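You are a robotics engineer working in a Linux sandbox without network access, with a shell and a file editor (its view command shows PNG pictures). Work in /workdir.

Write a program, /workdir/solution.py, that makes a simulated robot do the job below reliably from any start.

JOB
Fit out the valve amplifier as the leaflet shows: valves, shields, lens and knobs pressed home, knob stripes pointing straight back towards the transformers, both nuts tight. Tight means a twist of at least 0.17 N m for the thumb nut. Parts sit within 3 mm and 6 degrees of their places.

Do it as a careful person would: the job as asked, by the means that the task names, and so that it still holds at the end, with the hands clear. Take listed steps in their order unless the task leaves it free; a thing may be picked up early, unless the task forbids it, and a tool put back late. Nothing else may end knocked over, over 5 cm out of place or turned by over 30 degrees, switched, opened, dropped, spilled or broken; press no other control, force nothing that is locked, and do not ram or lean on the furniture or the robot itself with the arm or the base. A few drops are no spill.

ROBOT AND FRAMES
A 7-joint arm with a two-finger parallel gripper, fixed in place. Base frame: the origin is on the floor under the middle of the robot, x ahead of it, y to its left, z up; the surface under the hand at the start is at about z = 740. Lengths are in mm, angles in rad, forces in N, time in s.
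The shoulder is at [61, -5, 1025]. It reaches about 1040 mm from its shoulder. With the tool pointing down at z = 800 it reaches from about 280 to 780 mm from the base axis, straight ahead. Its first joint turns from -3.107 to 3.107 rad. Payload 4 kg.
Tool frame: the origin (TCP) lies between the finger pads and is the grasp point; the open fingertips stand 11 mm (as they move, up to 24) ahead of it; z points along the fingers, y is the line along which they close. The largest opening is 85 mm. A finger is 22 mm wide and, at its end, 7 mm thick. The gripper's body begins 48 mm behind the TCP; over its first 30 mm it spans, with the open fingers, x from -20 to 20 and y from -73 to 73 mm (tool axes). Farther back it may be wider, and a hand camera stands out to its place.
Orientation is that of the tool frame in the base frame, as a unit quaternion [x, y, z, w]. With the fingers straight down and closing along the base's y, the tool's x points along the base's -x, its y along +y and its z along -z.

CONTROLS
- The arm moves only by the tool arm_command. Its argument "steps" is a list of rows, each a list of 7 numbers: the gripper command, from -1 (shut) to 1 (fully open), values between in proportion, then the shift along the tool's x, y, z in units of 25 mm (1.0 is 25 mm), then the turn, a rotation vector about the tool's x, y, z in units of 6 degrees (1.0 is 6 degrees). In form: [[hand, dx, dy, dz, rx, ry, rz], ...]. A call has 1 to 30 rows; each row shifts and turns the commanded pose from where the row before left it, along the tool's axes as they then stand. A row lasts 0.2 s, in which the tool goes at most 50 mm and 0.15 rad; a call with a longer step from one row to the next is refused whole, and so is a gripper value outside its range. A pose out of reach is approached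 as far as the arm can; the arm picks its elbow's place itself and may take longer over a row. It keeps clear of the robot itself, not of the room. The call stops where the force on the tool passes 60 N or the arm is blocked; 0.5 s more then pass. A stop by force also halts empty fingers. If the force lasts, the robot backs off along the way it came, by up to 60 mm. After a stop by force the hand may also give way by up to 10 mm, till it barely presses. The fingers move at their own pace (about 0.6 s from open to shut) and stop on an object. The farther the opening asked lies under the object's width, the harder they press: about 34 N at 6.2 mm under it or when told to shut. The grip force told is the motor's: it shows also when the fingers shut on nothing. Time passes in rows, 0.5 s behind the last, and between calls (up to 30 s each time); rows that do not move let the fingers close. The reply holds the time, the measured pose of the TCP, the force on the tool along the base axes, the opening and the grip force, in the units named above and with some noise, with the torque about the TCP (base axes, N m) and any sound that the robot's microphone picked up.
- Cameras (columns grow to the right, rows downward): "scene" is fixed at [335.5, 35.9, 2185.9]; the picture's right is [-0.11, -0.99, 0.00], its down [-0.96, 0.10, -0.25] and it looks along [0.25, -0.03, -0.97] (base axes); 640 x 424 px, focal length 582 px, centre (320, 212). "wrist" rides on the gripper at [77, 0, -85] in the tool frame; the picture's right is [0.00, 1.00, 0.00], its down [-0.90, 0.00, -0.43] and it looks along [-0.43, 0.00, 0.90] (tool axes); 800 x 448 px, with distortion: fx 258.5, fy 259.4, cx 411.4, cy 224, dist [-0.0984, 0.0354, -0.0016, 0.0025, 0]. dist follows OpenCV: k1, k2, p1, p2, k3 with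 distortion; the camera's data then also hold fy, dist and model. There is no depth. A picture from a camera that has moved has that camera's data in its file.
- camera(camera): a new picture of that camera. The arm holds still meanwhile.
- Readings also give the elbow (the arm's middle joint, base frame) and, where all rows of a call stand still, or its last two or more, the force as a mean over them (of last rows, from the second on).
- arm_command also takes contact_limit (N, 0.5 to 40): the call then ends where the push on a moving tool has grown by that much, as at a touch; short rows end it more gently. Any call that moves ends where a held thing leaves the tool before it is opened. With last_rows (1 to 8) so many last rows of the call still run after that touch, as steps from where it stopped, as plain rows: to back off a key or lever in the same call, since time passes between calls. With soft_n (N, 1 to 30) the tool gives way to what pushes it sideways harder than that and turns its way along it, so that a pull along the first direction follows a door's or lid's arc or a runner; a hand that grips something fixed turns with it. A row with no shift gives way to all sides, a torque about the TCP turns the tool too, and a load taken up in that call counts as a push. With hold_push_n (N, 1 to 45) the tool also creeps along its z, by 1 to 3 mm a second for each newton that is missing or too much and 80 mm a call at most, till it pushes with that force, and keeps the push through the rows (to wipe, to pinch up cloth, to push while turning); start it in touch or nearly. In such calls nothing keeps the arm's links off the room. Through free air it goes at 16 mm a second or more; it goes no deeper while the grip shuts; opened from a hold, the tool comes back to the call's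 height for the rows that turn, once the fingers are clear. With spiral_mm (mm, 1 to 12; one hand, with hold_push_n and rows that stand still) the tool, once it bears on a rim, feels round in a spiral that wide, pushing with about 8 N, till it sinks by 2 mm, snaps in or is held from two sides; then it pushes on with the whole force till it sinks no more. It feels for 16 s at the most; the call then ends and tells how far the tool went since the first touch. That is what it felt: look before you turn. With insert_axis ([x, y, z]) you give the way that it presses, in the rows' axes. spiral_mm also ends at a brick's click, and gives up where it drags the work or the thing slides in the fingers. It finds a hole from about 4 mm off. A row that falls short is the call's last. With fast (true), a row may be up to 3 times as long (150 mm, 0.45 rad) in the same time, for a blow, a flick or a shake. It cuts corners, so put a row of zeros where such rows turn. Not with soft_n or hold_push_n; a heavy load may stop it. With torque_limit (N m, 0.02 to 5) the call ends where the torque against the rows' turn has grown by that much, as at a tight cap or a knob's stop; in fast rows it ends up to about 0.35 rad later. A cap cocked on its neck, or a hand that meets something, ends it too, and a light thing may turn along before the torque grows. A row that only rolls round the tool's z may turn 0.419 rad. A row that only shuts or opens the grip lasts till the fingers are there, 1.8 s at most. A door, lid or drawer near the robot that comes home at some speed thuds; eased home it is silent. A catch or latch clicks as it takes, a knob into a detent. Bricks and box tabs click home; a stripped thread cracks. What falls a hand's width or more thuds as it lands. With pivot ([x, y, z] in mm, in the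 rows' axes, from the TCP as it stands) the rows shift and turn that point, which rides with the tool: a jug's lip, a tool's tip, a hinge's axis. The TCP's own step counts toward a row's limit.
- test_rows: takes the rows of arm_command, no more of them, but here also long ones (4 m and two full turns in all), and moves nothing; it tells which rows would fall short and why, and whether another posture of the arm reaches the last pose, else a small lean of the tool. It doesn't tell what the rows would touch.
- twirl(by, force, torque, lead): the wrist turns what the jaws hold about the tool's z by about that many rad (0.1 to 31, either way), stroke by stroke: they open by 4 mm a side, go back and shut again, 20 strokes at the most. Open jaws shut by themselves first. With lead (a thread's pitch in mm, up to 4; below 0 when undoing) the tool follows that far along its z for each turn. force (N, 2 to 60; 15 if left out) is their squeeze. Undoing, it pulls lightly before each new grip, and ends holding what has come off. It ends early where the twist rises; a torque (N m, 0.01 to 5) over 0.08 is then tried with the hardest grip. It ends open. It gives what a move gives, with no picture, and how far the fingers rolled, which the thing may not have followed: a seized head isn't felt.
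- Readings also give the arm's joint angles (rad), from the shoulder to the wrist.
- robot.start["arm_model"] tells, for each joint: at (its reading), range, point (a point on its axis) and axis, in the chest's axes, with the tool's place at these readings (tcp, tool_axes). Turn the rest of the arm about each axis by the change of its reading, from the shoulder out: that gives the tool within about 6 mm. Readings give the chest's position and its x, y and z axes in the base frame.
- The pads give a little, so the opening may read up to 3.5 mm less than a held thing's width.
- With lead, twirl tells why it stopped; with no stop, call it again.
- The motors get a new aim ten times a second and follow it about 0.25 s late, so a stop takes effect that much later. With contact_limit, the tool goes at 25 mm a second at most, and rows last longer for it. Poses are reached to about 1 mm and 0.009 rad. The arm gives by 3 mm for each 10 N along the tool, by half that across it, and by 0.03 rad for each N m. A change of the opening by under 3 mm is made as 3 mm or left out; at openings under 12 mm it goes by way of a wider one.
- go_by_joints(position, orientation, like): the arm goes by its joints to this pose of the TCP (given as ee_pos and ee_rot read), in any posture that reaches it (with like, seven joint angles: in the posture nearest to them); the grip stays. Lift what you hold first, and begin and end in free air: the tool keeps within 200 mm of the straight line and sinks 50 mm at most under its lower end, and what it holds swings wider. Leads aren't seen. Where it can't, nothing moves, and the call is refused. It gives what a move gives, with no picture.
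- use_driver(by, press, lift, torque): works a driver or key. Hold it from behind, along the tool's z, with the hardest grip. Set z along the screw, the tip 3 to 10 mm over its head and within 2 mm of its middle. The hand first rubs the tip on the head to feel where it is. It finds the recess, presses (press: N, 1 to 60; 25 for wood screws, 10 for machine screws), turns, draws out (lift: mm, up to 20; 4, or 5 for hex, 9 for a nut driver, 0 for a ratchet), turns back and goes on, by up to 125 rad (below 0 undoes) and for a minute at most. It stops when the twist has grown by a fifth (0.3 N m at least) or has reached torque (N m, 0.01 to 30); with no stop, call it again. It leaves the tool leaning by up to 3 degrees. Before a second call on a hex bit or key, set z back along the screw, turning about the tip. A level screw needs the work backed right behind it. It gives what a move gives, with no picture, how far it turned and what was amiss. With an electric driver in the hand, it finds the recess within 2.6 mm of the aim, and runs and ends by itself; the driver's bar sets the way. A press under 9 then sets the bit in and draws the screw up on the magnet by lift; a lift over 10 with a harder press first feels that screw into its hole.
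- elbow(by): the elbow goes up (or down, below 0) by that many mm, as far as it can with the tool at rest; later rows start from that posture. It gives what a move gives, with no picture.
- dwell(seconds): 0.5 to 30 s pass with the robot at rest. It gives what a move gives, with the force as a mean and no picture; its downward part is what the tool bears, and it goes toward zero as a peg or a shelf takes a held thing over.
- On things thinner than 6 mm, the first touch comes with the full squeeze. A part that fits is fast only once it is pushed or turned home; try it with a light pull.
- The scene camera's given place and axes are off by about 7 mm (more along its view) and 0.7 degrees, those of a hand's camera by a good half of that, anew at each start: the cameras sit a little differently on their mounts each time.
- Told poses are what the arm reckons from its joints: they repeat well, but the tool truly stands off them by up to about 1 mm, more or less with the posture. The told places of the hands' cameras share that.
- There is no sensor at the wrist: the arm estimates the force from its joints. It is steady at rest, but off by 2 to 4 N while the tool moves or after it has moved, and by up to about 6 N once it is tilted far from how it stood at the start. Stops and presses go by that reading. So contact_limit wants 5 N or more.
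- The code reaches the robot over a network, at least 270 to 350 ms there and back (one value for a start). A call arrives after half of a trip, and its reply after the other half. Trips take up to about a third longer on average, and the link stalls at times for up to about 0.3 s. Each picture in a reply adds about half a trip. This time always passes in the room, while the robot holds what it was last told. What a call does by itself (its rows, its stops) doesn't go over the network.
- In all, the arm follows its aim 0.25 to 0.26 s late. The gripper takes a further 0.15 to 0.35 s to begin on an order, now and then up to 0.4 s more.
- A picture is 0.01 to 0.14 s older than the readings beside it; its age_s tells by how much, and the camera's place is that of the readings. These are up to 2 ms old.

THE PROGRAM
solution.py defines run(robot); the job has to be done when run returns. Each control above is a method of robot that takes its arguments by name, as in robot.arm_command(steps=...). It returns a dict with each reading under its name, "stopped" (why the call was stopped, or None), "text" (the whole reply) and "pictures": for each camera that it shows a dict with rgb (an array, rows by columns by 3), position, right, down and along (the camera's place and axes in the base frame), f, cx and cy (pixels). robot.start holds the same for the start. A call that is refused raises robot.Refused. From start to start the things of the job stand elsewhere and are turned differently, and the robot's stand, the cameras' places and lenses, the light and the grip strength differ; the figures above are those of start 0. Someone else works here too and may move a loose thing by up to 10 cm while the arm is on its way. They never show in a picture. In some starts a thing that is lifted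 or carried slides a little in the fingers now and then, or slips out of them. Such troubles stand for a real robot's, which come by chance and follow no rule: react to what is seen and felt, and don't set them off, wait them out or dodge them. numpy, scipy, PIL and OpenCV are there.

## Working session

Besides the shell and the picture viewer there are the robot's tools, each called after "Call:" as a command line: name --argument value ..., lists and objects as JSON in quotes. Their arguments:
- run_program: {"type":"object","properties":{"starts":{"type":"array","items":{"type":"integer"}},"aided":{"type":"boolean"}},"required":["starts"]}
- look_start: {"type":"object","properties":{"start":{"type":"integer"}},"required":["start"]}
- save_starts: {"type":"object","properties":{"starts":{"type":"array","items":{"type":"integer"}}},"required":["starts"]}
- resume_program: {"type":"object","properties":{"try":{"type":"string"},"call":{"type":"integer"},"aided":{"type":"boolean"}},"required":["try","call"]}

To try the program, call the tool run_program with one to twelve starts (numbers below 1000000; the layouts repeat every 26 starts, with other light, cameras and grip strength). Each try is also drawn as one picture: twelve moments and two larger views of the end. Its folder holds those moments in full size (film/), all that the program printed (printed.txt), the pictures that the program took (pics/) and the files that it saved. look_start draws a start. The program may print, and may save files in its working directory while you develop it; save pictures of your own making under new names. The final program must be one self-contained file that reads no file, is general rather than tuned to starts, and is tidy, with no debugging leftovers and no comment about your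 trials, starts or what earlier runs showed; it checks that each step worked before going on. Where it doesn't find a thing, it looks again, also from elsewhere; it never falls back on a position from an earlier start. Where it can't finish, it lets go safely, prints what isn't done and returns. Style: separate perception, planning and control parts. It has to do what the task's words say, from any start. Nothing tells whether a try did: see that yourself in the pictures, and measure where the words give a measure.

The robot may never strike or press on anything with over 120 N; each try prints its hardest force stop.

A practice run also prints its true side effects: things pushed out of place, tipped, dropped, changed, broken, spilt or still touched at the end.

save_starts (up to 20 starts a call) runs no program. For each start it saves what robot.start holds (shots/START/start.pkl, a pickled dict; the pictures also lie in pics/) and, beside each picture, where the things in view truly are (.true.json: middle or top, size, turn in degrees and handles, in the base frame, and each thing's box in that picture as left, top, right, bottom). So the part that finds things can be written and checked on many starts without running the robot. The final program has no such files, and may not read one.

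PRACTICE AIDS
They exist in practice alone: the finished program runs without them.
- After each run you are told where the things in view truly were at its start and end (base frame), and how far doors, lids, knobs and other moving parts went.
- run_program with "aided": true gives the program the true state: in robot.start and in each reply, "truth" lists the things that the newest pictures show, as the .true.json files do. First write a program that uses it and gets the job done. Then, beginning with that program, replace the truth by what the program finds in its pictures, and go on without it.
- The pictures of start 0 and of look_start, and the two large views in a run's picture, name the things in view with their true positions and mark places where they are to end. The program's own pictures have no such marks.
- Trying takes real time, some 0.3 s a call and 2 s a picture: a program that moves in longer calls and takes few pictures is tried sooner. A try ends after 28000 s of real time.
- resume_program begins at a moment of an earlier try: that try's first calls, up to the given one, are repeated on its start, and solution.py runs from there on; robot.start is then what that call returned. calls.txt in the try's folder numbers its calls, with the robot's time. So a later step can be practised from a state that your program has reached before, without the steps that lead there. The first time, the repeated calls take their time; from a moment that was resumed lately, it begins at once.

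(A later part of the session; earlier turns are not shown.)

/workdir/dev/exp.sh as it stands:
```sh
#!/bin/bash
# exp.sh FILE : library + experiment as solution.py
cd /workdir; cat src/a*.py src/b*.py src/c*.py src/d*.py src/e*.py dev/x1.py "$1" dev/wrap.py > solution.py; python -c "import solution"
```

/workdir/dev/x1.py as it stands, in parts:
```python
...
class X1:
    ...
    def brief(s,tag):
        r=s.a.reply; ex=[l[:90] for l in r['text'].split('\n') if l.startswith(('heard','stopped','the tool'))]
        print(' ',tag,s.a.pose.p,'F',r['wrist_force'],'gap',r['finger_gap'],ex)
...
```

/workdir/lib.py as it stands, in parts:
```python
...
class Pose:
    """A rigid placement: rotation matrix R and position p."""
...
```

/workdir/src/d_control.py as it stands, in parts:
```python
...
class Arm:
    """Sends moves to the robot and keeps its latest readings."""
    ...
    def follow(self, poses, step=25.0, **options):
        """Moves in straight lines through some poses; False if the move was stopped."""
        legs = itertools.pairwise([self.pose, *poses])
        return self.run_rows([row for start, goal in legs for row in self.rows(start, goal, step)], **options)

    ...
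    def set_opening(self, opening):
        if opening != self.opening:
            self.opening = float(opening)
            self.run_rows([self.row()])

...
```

Call:
resume_program --try "020_start14" --call 127 --aided true

```text
start 14: the program ran to its end; ended at 298 s after 4 calls; force stops 0; side effects: none; picture: runs/022_start14/film.png
truly, at the start (base frame, mm): valve amplifier middle [675.0, -10.0, 821.0], turned -90.0 degrees; valve guard middle [736.0, -338.0, 757.0], turned -107.0 degrees; small valve middle [593.0, 443.0, 750.0], turned -28.0 degrees; small valve middle [527.0, 348.0, 750.0], turned -165.0 degrees; small valve middle [824.0, 280.0, 750.0], turned -77.0 degrees; output valve middle [782.0, 210.0, 755.0], turned 116.0 degrees; output valve middle [479.0, 45.0, 755.0], turned -129.0 degrees; rectifier valve middle [419.0, 227.0, 758.0], turned 117.0 degrees; valve shield middle [777.0, 331.0, 754.0], turned 178.0 degrees; valve shield middle [713.0, 309.0, 754.0], turned 139.0 degrees; valve shield middle [484.0, 330.0, 754.0], turned 148.0 degrees; amplifier knob middle [521.0, -230.0, 748.0], turned 74.0 degrees; amplifier knob middle [626.0, -310.0, 748.0], turned 136.0 degrees; amplifier knob middle [559.0, -276.0, 748.0], turned -96.0 degrees; amplifier knob middle [645.0, -471.0, 748.0], turned 39.0 degrees; lamp lens middle [465.0, -396.0, 748.0], turned 0.0 degrees
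truly, at the end (base frame, mm): valve amplifier middle [675.0, -10.0, 821.0], turned -90.0 degrees; valve guard middle [736.0, -338.0, 757.0], turned -107.0 degrees; small valve middle [593.0, 443.0, 750.0], turned -28.0 degrees; small valve middle [527.0, 348.0, 750.0], turned -165.0 degrees; small valve middle [824.0, 280.0, 750.0], turned -77.0 degrees; output valve middle [687.0, -10.0, 829.0], turned 109.0 degrees; output valve middle [687.0, 52.0, 829.0], turned 122.0 degrees; rectifier valve middle [690.0, -72.0, 835.0], turned 90.0 degrees; valve shield middle [777.0, 331.0, 754.0], turned 178.0 degrees; valve shield middle [713.0, 309.0, 754.0], turned 139.0 degrees; valve shield middle [484.0, 330.0, 754.0], turned 148.0 degrees; amplifier knob middle [521.0, -230.0, 748.0], turned 74.0 degrees; amplifier knob middle [626.0, -310.0, 748.0], turned 136.0 degrees; amplifier knob middle [559.0, -276.0, 748.0], turned -96.0 degrees; amplifier knob middle [645.0, -471.0, 748.0], turned 39.0 degrees; lamp lens middle [465.0, -396.0, 748.0], turned 0.0 degrees
  start [673.5 -72.6 859.2] F [-1.1, -3.0, 3.4] gap 38.4 ['stopped in row 6: the force on the tool changed by as much as was asked; the commanded pos']
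  push 16 dt 1.4 [673.6 -72.9 856.4] F [-2.1, -1.2, 12.6] gap 38.4 []
  push 24 dt 1.4 [675.5 -72.9 855.1] F [-3.0, -1.7, 19.5] gap 38.4 []
  push 30 dt 1.4 [677.  -73.3 853.9] F [-4.5, -0.7, 27.4] gap 38.4 []
  open [677.7 -73.4 853. ] F [-3.5, -1.4, 4.1] gap 52.4 []
```

```bash
cd /workdir && cat > dev/e12.py <<'EOF'
def run(robot):
    x=X1.__new__(X1); a=x.a=Arm(robot); a.opening=0; P=a.pose; t=robot.start['time_s']
    for i in range(14):
        a.follow([Pose(P.R,[*P.p[:2],a.pose.p[2]-1.2])]); r=a.reply
        print(i,a.pose.p-P.p,np.degrees(Rotation.from_matrix(a.pose.R@P.R.T).as_rotvec()),r['wrist_force'],r['torque'],a.sounds,round(r['time_s']-t,1))
        if 'snap' in a.sounds or r['wrist_force'][2]>40: break
    a.set_opening(a.gap+14); x.brief('open')
EOF
dev/exp.sh dev/e12.py
```

```text
(no output)
```

Call:
resume_program --try "020_start14" --call 127 --aided true

```text
start 14: the program ran to its end; ended at 308 s after 15 calls; force stops 0; side effects: none; picture: runs/023_start14/film.png
truly, at the start (base frame, mm): valve amplifier middle [675.0, -10.0, 821.0], turned -90.0 degrees; valve guard middle [736.0, -338.0, 757.0], turned -107.0 degrees; small valve middle [593.0, 443.0, 750.0], turned -28.0 degrees; small valve middle [527.0, 348.0, 750.0], turned -165.0 degrees; small valve middle [824.0, 280.0, 750.0], turned -77.0 degrees; output valve middle [782.0, 210.0, 755.0], turned 116.0 degrees; output valve middle [479.0, 45.0, 755.0], turned -129.0 degrees; rectifier valve middle [419.0, 227.0, 758.0], turned 117.0 degrees; valve shield middle [777.0, 331.0, 754.0], turned 178.0 degrees; valve shield middle [713.0, 309.0, 754.0], turned 139.0 degrees; valve shield middle [484.0, 330.0, 754.0], turned 148.0 degrees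; amplifier knob middle [521.0, -230.0, 748.0], turned 74.0 degrees; amplifier knob middle [626.0, -310.0, 748.0], turned 136.0 degrees; amplifier knob middle [559.0, -276.0, 748.0], turned -96.0 degrees; amplifier knob middle [645.0, -471.0, 748.0], turned 39.0 degrees; lamp lens middle [465.0, -396.0, 748.0], turned 0.0 degrees
truly, at the end (base frame, mm): valve amplifier middle [675.0, -10.0, 821.0], turned -90.0 degrees; valve guard middle [736.0, -338.0, 757.0], turned -107.0 degrees; small valve middle [593.0, 443.0, 750.0], turned -28.0 degrees; small valve middle [527.0, 348.0, 750.0], turned -165.0 degrees; small valve middle [824.0, 280.0, 750.0], turned -77.0 degrees; output valve middle [687.0, -10.0, 829.0], turned 109.0 degrees; output valve middle [687.0, 52.0, 829.0], turned 122.0 degrees; rectifier valve middle [688.0, -71.0, 835.0], turned 89.0 degrees; valve shield middle [777.0, 331.0, 754.0], turned 178.0 degrees; valve shield middle [713.0, 309.0, 754.0], turned 139.0 degrees; valve shield middle [484.0, 330.0, 754.0], turned 148.0 degrees; amplifier knob middle [521.0, -230.0, 748.0], turned 74.0 degrees; amplifier knob middle [626.0, -310.0, 748.0], turned 136.0 degrees; amplifier knob middle [559.0, -276.0, 748.0], turned -96.0 degrees; amplifier knob middle [645.0, -471.0, 748.0], turned 39.0 degrees; lamp lens middle [465.0, -396.0, 748.0], turned 0.0 degrees
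0 [-0.1 -0.2  0. ] [ 0.3 -0.1  0. ] [-1.3, -1.8, 5.2] [0.21, -0.07, 0.36]  1.0
1 [-0.1 -0.2 -0.1] [ 0.2 -0.1 -0. ] [-2.2, -2.0, 7.0] [0.21, -0.07, 0.37]  2.0
2 [ 0.2  0.  -0.5] [ 0.   0.2 -0.1] [-1.0, -1.5, 6.9] [0.21, -0.26, 0.34]  3.0
3 [-0.1 -0.1 -0.5] [ 0.   0.1 -0.1] [-1.3, -1.6, 8.6] [0.21, -0.14, 0.37]  4.0
4 [-0.3  0.2 -0.9] [-0.3 -0.2  0.4] [-2.7, -1.3, 9.8] [0.07, -0.1, 0.3]  5.0
5 [ 0.2  0.  -2.7] [ 0.2 -0.2 -0. ] [-3.0, 0.3, 10.3] [-0.09, -0.05, 0.14]  6.0
6 [ 0.6  0.1 -2.9] [0.1 0.  0.1] [-3.9, -0.3, 12.3] [-0.01, 0.03, 0.15]  7.1
7 [ 0.5  0.  -3.1] [ 0.2 -0.2 -0. ] [-2.8, -0.3, 13.2] [-0.02, -0.03, 0.14]  8.1
8 [ 0.6  0.2 -3.3] [-0.2 -0.   0.2] [-1.0, -0.3, 13.4] [0.15, -0.2, 0.27]  9.1
9 [ 0.4  0.2 -3.3] [-0.1 -0.1  0. ] [-1.9, 0.0, 15.0] [0.19, -0.18, 0.29]  10.1
10 [ 0.1 -0.2 -3.6] [ 0.2 -0.2 -0. ] [-0.8, 0.0, 15.6] [0.08, -0.35, 0.15]  11.1
11 [ 0.1 -0.2 -3.8] [ 0.3 -0.4  0. ] [-1.1, 0.2, 16.7] [0.1, -0.34, 0.19]  12.2
12 [ 0.5  0.2 -4. ] [-0.2 -0.   0.2] [-1.7, 0.1, 18.4] [0.26, -0.12, 0.17]  13.2
13 [ 1.   0.1 -4.3] [-0.2  0.1 -0.2] [-1.5, -0.6, 18.8] [0.2, -0.26, 0.22]  14.2
  open [674.3 -72.6 854.7] F [-1.9, -3.0, 2.5] gap 52.4 []
```

```bash
cd /workdir && ls src dev tmp | head -150 && wc -l src/*
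```

```text
dev:
arm7.py
base0.py
build.sh
cam0.py
data.py
e1.py
e10.py
e11.py
e12.py
e2.py
e3.py
e4.py
e5.py
e6.py
e7.py
e8.py
e9.py
exp.sh
kin0.py
logs.py
m1.py
m2.py
m3.py
m4.py
mont.py
rec.py
rec2.py
wrap.py
x0.py
x1.py

src:
a1_base.py
a2_things.py
a3_parts.py
b1_view.py
b2_parts.py
b3_room.py
c1_kin.py
c2_plan.py
c3_planner.py
c4_looks.py
d_control.py
e_job.py

tmp:
a.png
acc.pkl
b.png
bench0.pkl
bench1.pkl
bench10.pkl
bench11.pkl
bench12.pkl
bench13.pkl
bench14.pkl
bench15.pkl
bench16.pkl
bench18.pkl
bench19.pkl
bench2.pkl
bench20.pkl
bench21.pkl
bench22.pkl
bench23.pkl
bench24.pkl
bench25.pkl
bench3.pkl
bench4.pkl
bench5.pkl
bench6.pkl
bench7.pkl
bench8.pkl
bench9.pkl
c.png
c.py
c2_old.py
cal.pkl
cal0.pkl
cal1.pkl
cal10.pkl
cal11.pkl
cal12.pkl
cal13.pkl
cal14.pkl
cal15.pkl
cal16.pkl
cal18.pkl
cal19.pkl
cal2.pkl
cal20.pkl
cal21.pkl
cal22.pkl
cal23.pkl
cal24.pkl
cal25.pkl
cal3.pkl
cal4.pkl
cal5.pkl
cal6.pkl
cal7.pkl
cal8.pkl
cal9.pkl
cls.pkl
corr3.npy
dry.sh
g.npy
g.py
nojob
o1.txt
o2.txt
p1.py
p2.py
p3.py
q1.py
q2.py
q3.py
r1.py
t1.py
t2.py
t3.py
t4.py
t5.py
t6.py
t7.py
t8.py
t9.py
u1.py
u2.py
u3.py
v.py
v1.py
v2.py
   84 src/a1_base.py
   73 src/a2_things.py
  100 src/a3_parts.py
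  258 src/b1_view.py
  208 src/b2_parts.py
  217 src/b3_room.py
   88 src/c1_kin.py
  158 src/c2_plan.py
  229 src/c3_planner.py
   51 src/c4_looks.py
   87 src/d_control.py
  305 src/e_job.py
 1858 total
```

```bash
cd /workdir && cat src/e_job.py
```

```text
# ======================================================================================
# The job
# ======================================================================================

ATTEMPTS = 14               # for each place
TIGHT, THREAD_PITCH = 0.25, 1.0


class Unfinished(Exception):
    """The job cannot go on."""


class Job:
    def __init__(self, robot):
        self.arm = Arm(robot)
        self.planner = Planner(Kinematics(robot.start))
        self.correction = np.zeros(6)
        self.bench = None
        self.load = None            # the held part, in the tool frame
        self.fetched = set()

    def say(self, *words):
        print(*words)

    # ---- Getting about and looking ----

    def room(self):
        return self.bench.room() if self.bench else HeightMap(np.zeros(3))

    def travel(self, pose, near=None):
        """Swings through free air to a pose; False if there is no way."""
        kin, arm, room = self.planner.kin, self.arm, self.room()
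        goal, _ = kin.posture(pose, *((arm.joints, 1.0) if near is None else (near, 5.0)))
        if goal is None or not hand_is_clear(room, [pose], arm.gap, roomy=True)[0]:
            return False
        if np.linalg.norm(pose.p - arm.pose.p) < 60 and np.abs(goal - arm.joints).max() < 0.3:
            return arm.follow([pose])
        route = self.planner.route(arm.joints, goal, room, arm.gap, self.load)
        if not route:
            self.say("  no route", arm.joints.round(1), goal.round(1))
        for posture in route or ():
            way = self.planner.poses_along(arm.joints, posture, 12)[1:]
            way[-1] = pose if posture is goal else way[-1]
            if not arm.swing(way, posture):
                return False
        return bool(route) and np.linalg.norm(pose.p - arm.pose.p) < 8

    def go_over(self, hold):
        return self.travel(hold.way[-1], hold.posture)

    def shoot(self):
        return View(self.arm.picture(), self.arm.gap, self.correction)

    def look_from(self, poses):
        self.arm.set_opening(FULL_OPENING)
        return [self.shoot() for pose in poses if self.travel(self.planner.pulled_in(pose))]

    def find_bench(self):
        """Finds the amplifier and what stands round it, and learns how the camera is mounted."""
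        for attempt, pose in enumerate(overview_poses()):
            views = self.look_from([pose])
            rough = views and find_amplifier(views[0])
            if not rough:
                continue
            views += self.look_from([*calibration_poses(rough, 0.3 * attempt), *survey_poses(rough, 0.03 * attempt)])
            amp, correction = calibrate(views, rough) or (None, None)
            leaflet = amp and find_leaflet(views, amp)
            if leaflet:
                self.correction = correction
                self.bench = Bench(amp, leaflet, find_rack(views, amp.p))
                self.note_parts(views, amp.p, 640)
                self.bench.strangers = map_strangers(views, self.bench)
                return
        raise Unfinished("the amplifier and its leaflet were not found")

    def note_parts(self, views, centre, half):
        """Looks anew for the loose parts round a centre."""
        bench = self.bench
        bench.loose = [part for part in bench.loose if np.abs(part.pose.p - centre)[:2].max() > half - 60]
        bench.loose += find_parts(views, bench, bench.missing(), centre, half)
        bench.guard_rest = bench.guard_rest or next((part.pose for part in bench.loose if part.kind is GUARD), None)

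    def look_round(self, point):
        self.note_parts(self.look_from(poses_over(point)), point, 200)

    def search(self, attempt):
        views = self.look_from(survey_poses(self.bench.amp, 0.13 * (attempt % 3 - 1)))
        self.note_parts(views, self.bench.amp.p, 640)

    # ---- Taking a part ----

    def back_out(self, hold):
        """Goes from where the tool is, at or near a hold, up the hold's way."""
        low = self.arm.pose.shifted(way_out(hold.tool) * max(hold.way[0].p[2] - self.arm.pose.p[2], 0))
        self.arm.follow([low], 10.0)
        self.arm.follow([pose for pose in hold.way[1:] if pose.p[2] > low.p[2] or pose is hold.way[-1]])

    def look_closely(self, part, hold):
        """Goes most of the way to a hold and notes where the part lies; False if it is not about where it was."""
        arm = self.arm
        arm.set_opening(FULL_OPENING)
        if not self.go_over(hold):
            return False
        views, way = [self.shoot()], stand_off(hold, 65)
        if not hand_is_clear(self.room(), way, FULL_OPENING, roomy=True).all():
            arm.set_opening(hold.opening)
        arm.follow(way[1:])
        seen = examine_again(part, views + [self.shoot()], self.bench)
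        moved = np.linalg.norm(seen.pose.p - part.pose.p)
        self.say(f"  seen {seen.score:.2f} moved {moved:.1f} {math.degrees(angle_between(seen.pose.axis, part.pose.axis)):.0f}")
        if seen.score > LIKELY and moved < 12:
            part.pose, part.score = seen.pose, seen.score
            return True
        self.back_out(hold)
        self.look_round(part.pose.p)
        return False

    def enter(self, hold):
        """Goes from over a hold into it; False if something is in the way."""
        arm = self.arm
        arm.set_opening(hold.opening)
        arm.follow([pose for pose in hold.way[1:2] if pose.p[2] < arm.pose.p[2]] + hold.way[:1], 12.0)
        arm.settle(hold.way[0])
        return arm.feel_to(hold.tool)

    def take(self, part, plan, replan):
        """Picks a part up; gives the plan as fitted to a close look, or None."""
        if not self.look_closely(part, plan.grip):
            return None
        arm, rough, plan = self.arm, plan, replan(plan.grip.tool)
        if not plan or plan.cost > rough.cost + 2.5:
            self.say("  plan lost")
            self.back_out(rough.grip)
            return None
        if self.enter(plan.grip):
            tool = arm.pose
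            arm.set_opening(0)
            self.say(f"  gap {arm.gap - part.kind.width:.1f} off", (tool.p - plan.grip.tool.p).round(1))
            if arm.holds(part.kind):
                self.shoot()
                self.bench.loose.remove(part)
                self.load = plan.load
            else:
                arm.set_opening(plan.grip.opening)
        else:
            self.say("  touched", (arm.pose.p - plan.grip.tool.p).round(1))
        self.back_out(plan.grip)
        if self.still_holding():
            self.shoot()
            return plan
        self.look_round(part.pose.p)
        return None

    def still_holding(self):
        if self.load and not self.arm.holds(self.load.kind):
            self.say("  lost", self.arm.gap, self.arm.pose.p.round())
            self.load = None
        return self.load is not None

    # ---- Moving a part to where it is easier to take ----

    def lay_down(self, release):
        """Lays the held part on the table."""
        arm = self.arm
        if self.go_over(release) and self.still_holding():
            self.shoot()
            arm.follow(release.way[1::-1])
            if self.still_holding():
                arm.feel_to(release.tool.shifted(-2 * Z), 5)
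                self.say("  laid", (arm.pose.p - release.tool.p).round(1))
                part = Part(self.load.kind, release.tool.shifted(-Z) @ self.load.pose)
                self.load = None
                arm.set_opening(release.opening)
                self.bench.loose.append(part)
                self.fetched.add(part)
            self.back_out(release)

    def fetch(self, part, plan):
        plan = self.take(part, plan, lambda like: self.planner.fetching(self.bench, part, self.arm.joints, like))
        if plan:
            self.lay_down(plan.release)
            if plan.grip.opening > part.kind.width + 15:
                self.look_round((plan.release.tool @ plan.load.pose).p)

    def shove(self, part, plan):
        arm, before = self.arm, part.pose.p
        if not self.look_closely(part, plan.start):
            return
        start, end = (plan.start.shifted(part.pose.p - before), plan.end.shifted(part.pose.p - before))
        if plan.on_top:
            self.enter(replace(start, tool=start.tool.shifted(-5 * Z)))
            arm.drag(end.tool.p - start.tool.p)
        elif self.enter(start):
            arm.feel_to(end.tool, 12)
        self.say("  shoved", (arm.pose.p - end.tool.p).round(1))
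        self.back_out(end.shifted((arm.pose.p - end.tool.p) * [1, 1, 0]))
        self.look_round((before + plan.outcome.p) / 2)

    # ---- Fitting a part ----

    def press_home(self, kind, release):
        """Brings the held part down on its seat; True if it went home."""
        arm = self.arm
        arm.follow(release.way[1::-1])
        arm.settle(release.way[0])
        self.shoot()
        arm.sounds = ""
        arm.feel_to(release.tool, 6)
        self.say("  touch", (arm.pose.p - release.tool.p).round(1))
        for spiral in (4, 6, 8):
            arm.press_down(kind.push, spiral)
            snapped = "snap" in arm.sounds
            short = arm.pose.p[2] - release.tool.p[2]
            self.say("  press", (arm.pose.p - release.tool.p).round(1), snapped)
            if not self.still_holding():
                return False
            if kind is NUT and short < 7.5:
                return self.tighten(release)
            if snapped or (kind is GUARD and short < 1.5):
                return True
        return False

    def tighten(self, release):
        for _ in range(6):
            tight = self.arm.screw_down(20, TIGHT, THREAD_PITCH)
            self.say("  twirl", (self.arm.pose.p - release.tool.p).round(1), tight)
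            if tight:
                return True
        return False

    def install(self, part, place, plan):
        plan = self.take(part, plan, lambda like: self.planner.fitting(self.bench, part, place, self.arm.joints, like))
        if not plan or not self.go_over(plan.release) or not self.still_holding():
            return
        arm, release = self.arm, plan.release
        self.shoot()
        if self.press_home(part.kind, release):
            self.bench.fitted[part.kind, place] = Part(part.kind, release.tool @ plan.load.pose)
            self.load = None
            arm.set_opening(release.opening)
        self.back_out(release)
        self.shoot()

    def put_away_load(self):
        release = self.planner.putting_down(self.bench, self.load, self.arm.joints)
        if not release:
            raise Unfinished("there is no room to lay a part down")
        self.lay_down(release)

    def next_move(self, kind, place):
        """Brings a place one step nearer to being filled; False if no part for it can be had."""
        planner, bench, near = self.planner, self.bench, self.arm.joints
        parts = sorted((part for part in bench.loose if part.kind is kind),
                       key=lambda part: (part not in self.fetched, np.linalg.norm(part.pose.p - planner.kin.shoulder)))
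        last_resorts = []
        for part in parts:
            direct = planner.fitting(bench, part, place, near)
            if direct and (direct.cost < 8 or part in self.fetched):
                self.say(f"{kind.name} {place} fit {part.pose.p[:2].round()} {direct.cost:.1f}")
                self.install(part, place, direct)
                return True
            fetch = None if part in self.fetched else planner.fetching(bench, part, near)
            if fetch and fetch.grip.cost < 10:
                self.say(f"{kind.name} fetch {part.pose.p[:2].round()} {fetch.cost:.1f}")
                self.fetch(part, fetch)
                return True
            last_resorts += [(self.install, part, place, direct), (self.fetch, part, fetch)]
        for part in parts:
            shove = planner.shoving(bench, part, near)
            if shove:
                self.say(f"{kind.name} shove {part.pose.p[:2].round()} {(shove.outcome.p - part.pose.p).round()} {shove.on_top}")
                self.shove(part, shove)
                return True
        for action, *arguments in last_resorts:
            if arguments[-1]:
                action(*arguments)
                return True
        return False

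    def fill(self, kind, place):
        for attempt in range(ATTEMPTS):
            if not self.next_move(kind, place):
                self.say(f"{kind.name} search")
                self.search(attempt)
            if self.load:
                self.put_away_load()
            if (kind, place) in self.bench.fitted:
                return
        raise Unfinished(f"a {kind.name} could not be fitted")

    def run(self):
        self.find_bench()
        for kind in LEAFLET_ORDER:
            for place in sorted(kind.places, key=lambda place: -np.linalg.norm(self.bench.seat(kind, place).p[:2])):
                self.fill(kind, place)


def run(robot):
    job = Job(robot)
    try:
        job.run()
    except Unfinished as reason:
        print("Not done:", reason)
```

```bash
cd /workdir && cat src/d_control.py
```

```text
# ======================================================================================
# Control
# ======================================================================================


class Arm:
    """Sends moves to the robot and keeps its latest readings."""

    def __init__(self, robot):
        self.robot = robot
        self.opening = FULL_OPENING
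        self.sounds = ""
        self.note(robot.start)

    def note(self, reply):
        """Keeps a reply's readings; False if its call was stopped."""
        self.pose = Pose(Rotation.from_quat(reply["ee_rot"]).as_matrix(), reply["ee_pos"])
        self.joints = np.array(reply["joint angles"])
        self.gap = reply["finger_gap"]
        self.text = reply.get("text", "")
        self.sounds += "".join(line for line in self.text.splitlines() if line.startswith("heard"))
        return not reply.get("stopped")

    def row(self, shift=(0, 0, 0), rotation=(0, 0, 0)):
        return [self.opening / FULL_OPENING * 2 - 1, *(float(v) / 25 for v in shift),
                *(math.degrees(v) / 6 for v in rotation)]

    def rows(self, start, goal, step):
        rotation = Rotation.from_matrix(start.R.T @ goal.R).as_rotvec()
        shift = goal.p - start.p
        count = math.ceil(max(np.linalg.norm(shift) / step, np.linalg.norm(rotation) / 0.12, 1))
        frames = start.R @ Rotation.from_rotvec(np.outer(np.arange(count) / count, rotation)).as_matrix()
        return [self.row(R.T @ shift / count, rotation / count) for R in frames]

    def run_rows(self, rows, **options):
        return all(self.note(self.robot.arm_command(steps=rows[first:first + 30], **options))
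                   for first in range(0, len(rows), 30))

    def follow(self, poses, step=25.0, **options):
        """Moves in straight lines through some poses; False if the move was stopped."""
        legs = itertools.pairwise([self.pose, *poses])
        return self.run_rows([row for start, goal in legs for row in self.rows(start, goal, step)], **options)

    def settle(self, goal):
        """Takes out what is left between the tool and a pose that it has all but reached."""
        if np.linalg.norm(goal.p - self.pose.p) > 0.5 or np.trace(goal.R.T @ self.pose.R) < 3 - 0.005 ** 2:
            self.follow([goal], 10.0)

    def feel_to(self, goal, limit=8.0):
        """Moves slowly to a pose; False if the tool touched something first."""
        return self.follow([goal], 4.0, contact_limit=limit)

    def swing(self, way, posture):
        """Goes by the joints to the last of some poses, or through them all if that is refused; False if stopped."""
        try:
            return self.note(self.robot.go_by_joints(position=way[-1].p.tolist(), like=posture.tolist(),
                                                     orientation=Rotation.from_matrix(way[-1].R).as_quat().tolist()))
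        except self.robot.Refused:
            self.say("  refused", self.joints.round(1), posture.round(1))
            return self.follow(way)

    def set_opening(self, opening):
        if opening != self.opening:
            self.opening = float(opening)
            self.run_rows([self.row()])

    def holds(self, kind):
        return kind.width - 4.5 < self.gap < kind.width + 2.5

    def press_down(self, force, spiral):
        """Feels for the hole under the held part and presses it in."""
        self.run_rows([self.row()] * 2, hold_push_n=force, spiral_mm=spiral, insert_axis=(-Z @ self.pose.R).tolist())

    def drag(self, by, force=5.0):
        """Moves level while pressing down."""
        self.follow([self.pose.shifted(by)], 4.0, hold_push_n=force, insert_axis=(-Z @ self.pose.R).tolist())

    def screw_down(self, angle, torque, pitch):
        """Turns a nut clockwise by at most this angle; True if it ended at the torque."""
        self.note(self.robot.twirl(by=angle, force=15, torque=torque, lead=pitch))
        self.opening = self.gap
        return "rose to the torque" in self.text

    def picture(self):
        return self.robot.camera(camera="wrist")["pictures"]["wrist"]
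```

```bash
cd /workdir && cat src/a1_base.py src/a2_things.py src/a3_parts.py
```

```text
"""Fits out the valve amplifier: valves, shields, guard, nuts, knobs and lens.

The file has five parts: descriptions of the things, perception, planning, control and the job.
Lengths are in mm and forces in N; angles are in rad unless a name or a comment says degrees.
"""
import functools
import itertools
import math
from dataclasses import dataclass, field, replace

import cv2
import numpy as np
from scipy.optimize import least_squares
from scipy.spatial.transform import Rotation

# ======================================================================================
# Geometry and descriptions of the things
# ======================================================================================

X, Y, Z = np.eye(3)


def unit(v):
    v = np.asarray(v, float)
    return v / np.maximum(np.linalg.norm(v, axis=-1, keepdims=True), 1e-12)


def heading(angle):
    return np.array([math.cos(angle), math.sin(angle), 0.0])


def bearing(v):
    return math.atan2(v[1], v[0])


def wrap(angle):
    return (angle + math.pi) % math.tau - math.pi


def turn(axis, angle):
    """Rotation matrices about one axis; the angle may be an array."""
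    x, y, z = axis
    cross = np.array([[0, -z, y], [z, 0, -x], [-y, x, 0]])
    angle = np.asarray(angle, float)[..., None, None]
    return np.eye(3) + np.sin(angle) * cross + (1 - np.cos(angle)) * (cross @ cross)


def axes_from(z, x):
    """The frame with this z axis whose x axis is nearest to the given one."""
    z = unit(z)
    x = unit(x - np.dot(x, z) * z)
    return np.column_stack([x, np.cross(z, x), z])


def angle_between(a, b):
    return math.acos(np.clip(np.dot(unit(a), unit(b)), -1, 1))


class Pose:
    """A rigid placement: rotation matrix R and position p."""

    def __init__(self, R, p):
        self.R, self.p = np.asarray(R, float), np.asarray(p, float)

    def __matmul__(self, other):
        return Pose(self.R @ other.R, self.R @ other.p + self.p)

    def __call__(self, points):
        return np.asarray(points, float) @ self.R.T + self.p

    def inverse(self):
        return Pose(self.R.T, -self.R.T @ self.p)

    def shifted(self, by):
        return Pose(self.R, self.p + by)

    def turned(self, rotation_vector, about):
        R = Rotation.from_rotvec(rotation_vector).as_matrix()
        return Pose(R @ self.R, about + R @ (self.p - about))

    @property
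    def axis(self):
        return self.R[:, 2]


# ---- The hand, in the tool frame ----

FULL_OPENING = 85.0
PAD_WIDTH, PAD_LENGTH = 22.0, 37.5
CAMERA_ON_HAND = Pose(axes_from([-0.43, 0, 0.9027], Y), [77, 0, -85])


def fingertip(opening):
    """How far the fingertips stand ahead of the TCP; they swing forward as they shut."""
    return 24 - 57.15 * (0.995 - math.sqrt(1 - ((opening / 2 - 5.6) / 57.15) ** 2))


def finger_pieces(opening):
    """One finger as lofts between rectangles (z, x from, x to, y from, y to); the pad comes first."""
    y, z = opening / 2, fingertip(opening)
    crank = -62 - 0.27 * opening
    return [((z, -11, 11, y, y + 7), (z - PAD_LENGTH, -11, 11, y, y + 7)),
            ((z - 6, -7.5, 7.5, y + 7, y + 13), (z - 38, -7.5, 7.5, y + 7, y + 13)),
            ((z - 36, -14, 14, y, y + 14), (z - 46, -19, 19, y, y + 30)),
            ((z - 46, -14, 14, y + 17, y + 31), (crank + 3, -14, 14, 52, 68)),
            ((z - 46, -19, 19, y, y + 14), (-77, -19, 19, 6, 20))]


HAND_PIECES = [((-48, -20, 20, -22, 22), (-75, -30, 30, -42, 42)),
               ((-66, -14, 14, -68, 68), (-93, -14, 14, -68, 68)),
               ((-75, -30, 30, -42, 42), (-100, -38, 38, -42, 42))]
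WRIST_PIECES = [((-100, -38, 38, -36, 36), (-310, -45, 45, -43, 43)),
                ((-83, -55, -35, -17, 17), (-118, -55, -35, -17, 17)),
                ((-82, 66, 90, -14, 14), (-110, 66, 99, -14, 14)),
                ((-105, 45, 85, -14, 14), (-128, 37, 70, -14, 14)),
                ((-143, 37, 78, -46, 46), (-167, 37, 78, -46, 46))]


def loft_points(piece, spacing=1000.0):
    """Points on the surface of a loft; with a wide spacing, just its corners."""
    front, back = np.array(piece, float)
    sizes = abs(front[0] - back[0]), max(front[2] - front[1], back[2] - back[1]), front[4] - front[3]
    grid = np.array(list(itertools.product(*(np.linspace(0, 1, math.ceil(s / spacing) + 1) for s in sizes))))
    t, u, v = grid[np.any((grid == 0) | (grid == 1), axis=1)].T
    z, x0, x1, y0, y1 = (front + np.outer(t, back - front)).T
    return np.column_stack([x0 + u * (x1 - x0), y0 + v * (y1 - y0), z])


def both_sides(points):
    return np.vstack([points, points * [1, -1, 1]])


# ---- The amplifier: origin in the middle of its deck, x to the right, y to the back ----

TABLE_Z = 740.0
DECK_HEIGHT = 52.0
RINGS = [(-62, 12), (0, 12), (62, 12)]
COLLARS = [(-75, -42), (-15, -42), (45, -42)]
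DIALS = [(-108, -85), (-46, -85), (16, -85), (78, -85)]
POSTS = [(-112, 12), (112, 12)]
LAMP = (124, -85)
TRANSFORMERS = [(-70, 77), (30, 77)]
DECK_BLOCKS = [(TRANSFORMERS, 41, 26, 67), ([(113, 76)], 16, 16, 61), (POSTS, 6, 6, 94), (POSTS, 3, 3, 110),
               (COLLARS, 12, 12, 12), (DIALS + [LAMP], 4, 4, 13)]      # places, half sizes and height


# ---- The valve rack: origin in the middle of its top ----

RACK_SIZE = (200.0, 110.0, 18.0)
RACK_HOLES = [(x, 30, 10.5) for x in (-77.5, -15.5, 46.5)] + [(x, -30, 7) for x in (-46.5, 15.5, 77.5)]


# ---- The leaflet leans back on a riser: origin in the middle of its lower edge, y to the back ----

RISER_Z = 850.0
LEAFLET_SIZE = (420.0, 193.0, 265.0)
BENCH_DEPTH = 545.0         # the table before the leaflet

# ---- The parts: each has its origin in its middle and its z axis towards its top ----


@dataclass(frozen=True, eq=False)
class Kind:
    name: str
    places: list            # where on the deck the parts of this kind belong
    seat: float             # height of a fitted part's middle over the deck
    profile: list           # (height, radius, colour up to the next entry), from the bottom up
    width: float            # between the pads
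    hold: tuple             # the stretch of the body that the pads may touch
    anchors: tuple          # points of that stretch to aim the fingers at
    sunk: float             # when it is fitted, there is no room for fingers below this height
    lying: tuple = None     # if it rests on its side: height of its middle and rise of its axis
    engage: float = 12.0    # how far over its seat it may first touch
    push: float = 24.0      # the force that takes it home
    yaws: tuple = tuple(np.radians(np.arange(0, 360, 15)))      # how it may be turned when fitted

    @property
    def foot(self):
        return self.profile[0][0]

    @property
    def top(self):
        return self.profile[-1][0]

    @property
    def radius(self):
        return max(r for _, r, _ in self.profile)

    @property
    def rise(self):
        return self.engage + 10


OUTPUT = Kind("output valve", RINGS[:2], 37,
              [(-47.5, 0, "pins"), (-47.5, 9, "pins"), (-37, 9, "black"), (-37, 16, "black"), (-15.5, 16, "black"),
               (-15.5, 15, "glass"), (36, 15, "dome"), (42, 12, "dome"), (46, 7, "dome"), (47.5, 0, None)],
              31.0, hold=(-14, 36), anchors=(-4, 4, 12, 20, 28), sunk=-30, lying=(15.4, -0.02), push=28)
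RECTIFIER = Kind("rectifier valve", RINGS[2:], 39,
                 [(-49.5, 0, "pins"), (-49.5, 9, "pins"), (-38.5, 9, "orange"), (-38.5, 15, "orange"),
                  (-15, 15, "glass"), (-6, 15.5, "glass"), (12, 19, "glass"), (33, 14, "glass"), (39, 14, "dome"),
                  (46, 9.5, "dome"), (49.5, 0, None)],
                 38.5, hold=(5, 19), anchors=(8, 12, 16), sunk=-30, lying=(18.0, 0.087), push=28)
SMALL = Kind("small valve", COLLARS, 21,
             [(-27.5, 0, "pins"), (-27.5, 6.5, "pins"), (-20.5, 6.5, "pins"), (-20.5, 10, "glass"), (20, 10, "dome"),
              (24, 7.5, "dome"), (26.5, 4, "dome"), (27.5, 0, None)],
             20.5, hold=(-20, 20), anchors=(-8, 0, 4, 8, 12), sunk=-7, lying=(10.0, 0.0))
SHIELD = Kind("valve shield", COLLARS, 27, [(-27, 0, "hollow"), (-27, 14, "steel"), (27, 14, "steel"), (27, 0, None)],
              28.5, hold=(-27, 27), anchors=(-12, -4, 4, 10, 16), sunk=-13, lying=(14.0, 0.0), engage=49)
GUARD = Kind("valve guard", [(0, 12)], 97, [(-3, 15, "black"), (3, 15, None)],
             30.0, hold=(-100, 100), anchors=(-88, -45, -31, -14, 0, 14, 31, 45, 88), sunk=-20, engage=16, push=8,
             yaws=(0, math.pi))
NUT = Kind("thumb nut", POSTS, 107, [(-7, 0, "brass"), (-7, 12.5, "brass"), (7, 12.5, "brass"), (7, 0, None)],
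           24.7, hold=(-7, 7), anchors=(-4, 0, 4), sunk=-7, push=8)
KNOB = Kind("knob", DIALS, 11, [(-8.5, 0, "black"), (-8.5, 11.3, "black"), (8.5, 11.3, "black"), (8.5, 0, None)],
            22.4, hold=(-8.5, 8.5), anchors=(-4, 0, 4), sunk=-9, yaws=(math.pi / 2,))
LENS = Kind("lamp lens", [LAMP], 10, [(-8, 0, "red"), (-8, 8.5, "red"), (2, 8.5, "red"), (6, 6, "red"), (8, 0, None)],
            16.5, hold=(-8, 3), anchors=(-5, -2, 1), sunk=-8)
LEAFLET_ORDER = [OUTPUT, RECTIFIER, SMALL, SHIELD, GUARD, NUT, KNOB, LENS]
GUARD_HALF_LENGTH, GUARD_REST_HEIGHT = 127.0, 14.0


def resting_pose(kind, x, y, yaw):
    """A part's pose at rest on the table. The yaw is that of its top if it lies, else that of its x axis."""
    if kind.lying:
        height, rise = kind.lying
        return Pose(turn(Z, yaw) @ turn(Y, math.pi / 2 - rise), [x, y, TABLE_Z + height])
    return Pose(turn(Z, yaw), [x, y, TABLE_Z - kind.foot + (GUARD_REST_HEIGHT if kind is GUARD else 0)])


@dataclass(eq=False)
class Part:
    kind: Kind
    pose: Pose
    score: float = 0.0


@functools.cache
def surface(kind, spacing=1.5):
    """Points all over a part, with their outward normals, the areas they stand for and their colours."""
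    if kind is GUARD:
        points = loft_points([(z, -GUARD_HALF_LENGTH, GUARD_HALF_LENGTH, -15, 15) for z in (-3, 3)], spacing)
        normals = unit(np.trunc(points / [GUARD_HALF_LENGTH, 15, 3]))
        return points, normals, np.full(len(points), spacing ** 2), np.full(len(points), "black")
    rows, colours = [], []
    for (s0, r0, colour), (s1, r1, _) in itertools.pairwise(kind.profile):
        length = math.hypot(s1 - s0, r1 - r0)
        rings = math.ceil(length / spacing)
        for t in (np.arange(rings) + 0.5) / rings:
            s, r = s0 + t * (s1 - s0), r0 + t * (r1 - r0)
            count = math.ceil(math.tau * r / spacing)
            for a in (np.arange(count) + len(rows) * 0.38) * math.tau / count:
                rows.append([*(r * heading(a) + s * Z), *((s1 - s0) * heading(a) + (r0 - r1) * Z) / length,
                             math.tau * r / count * length / rings])
            colours += [colour] * count
    rows = np.array(rows)
    return rows[:, :3], rows[:, 3:6], rows[:, 6], np.array(colours)
```

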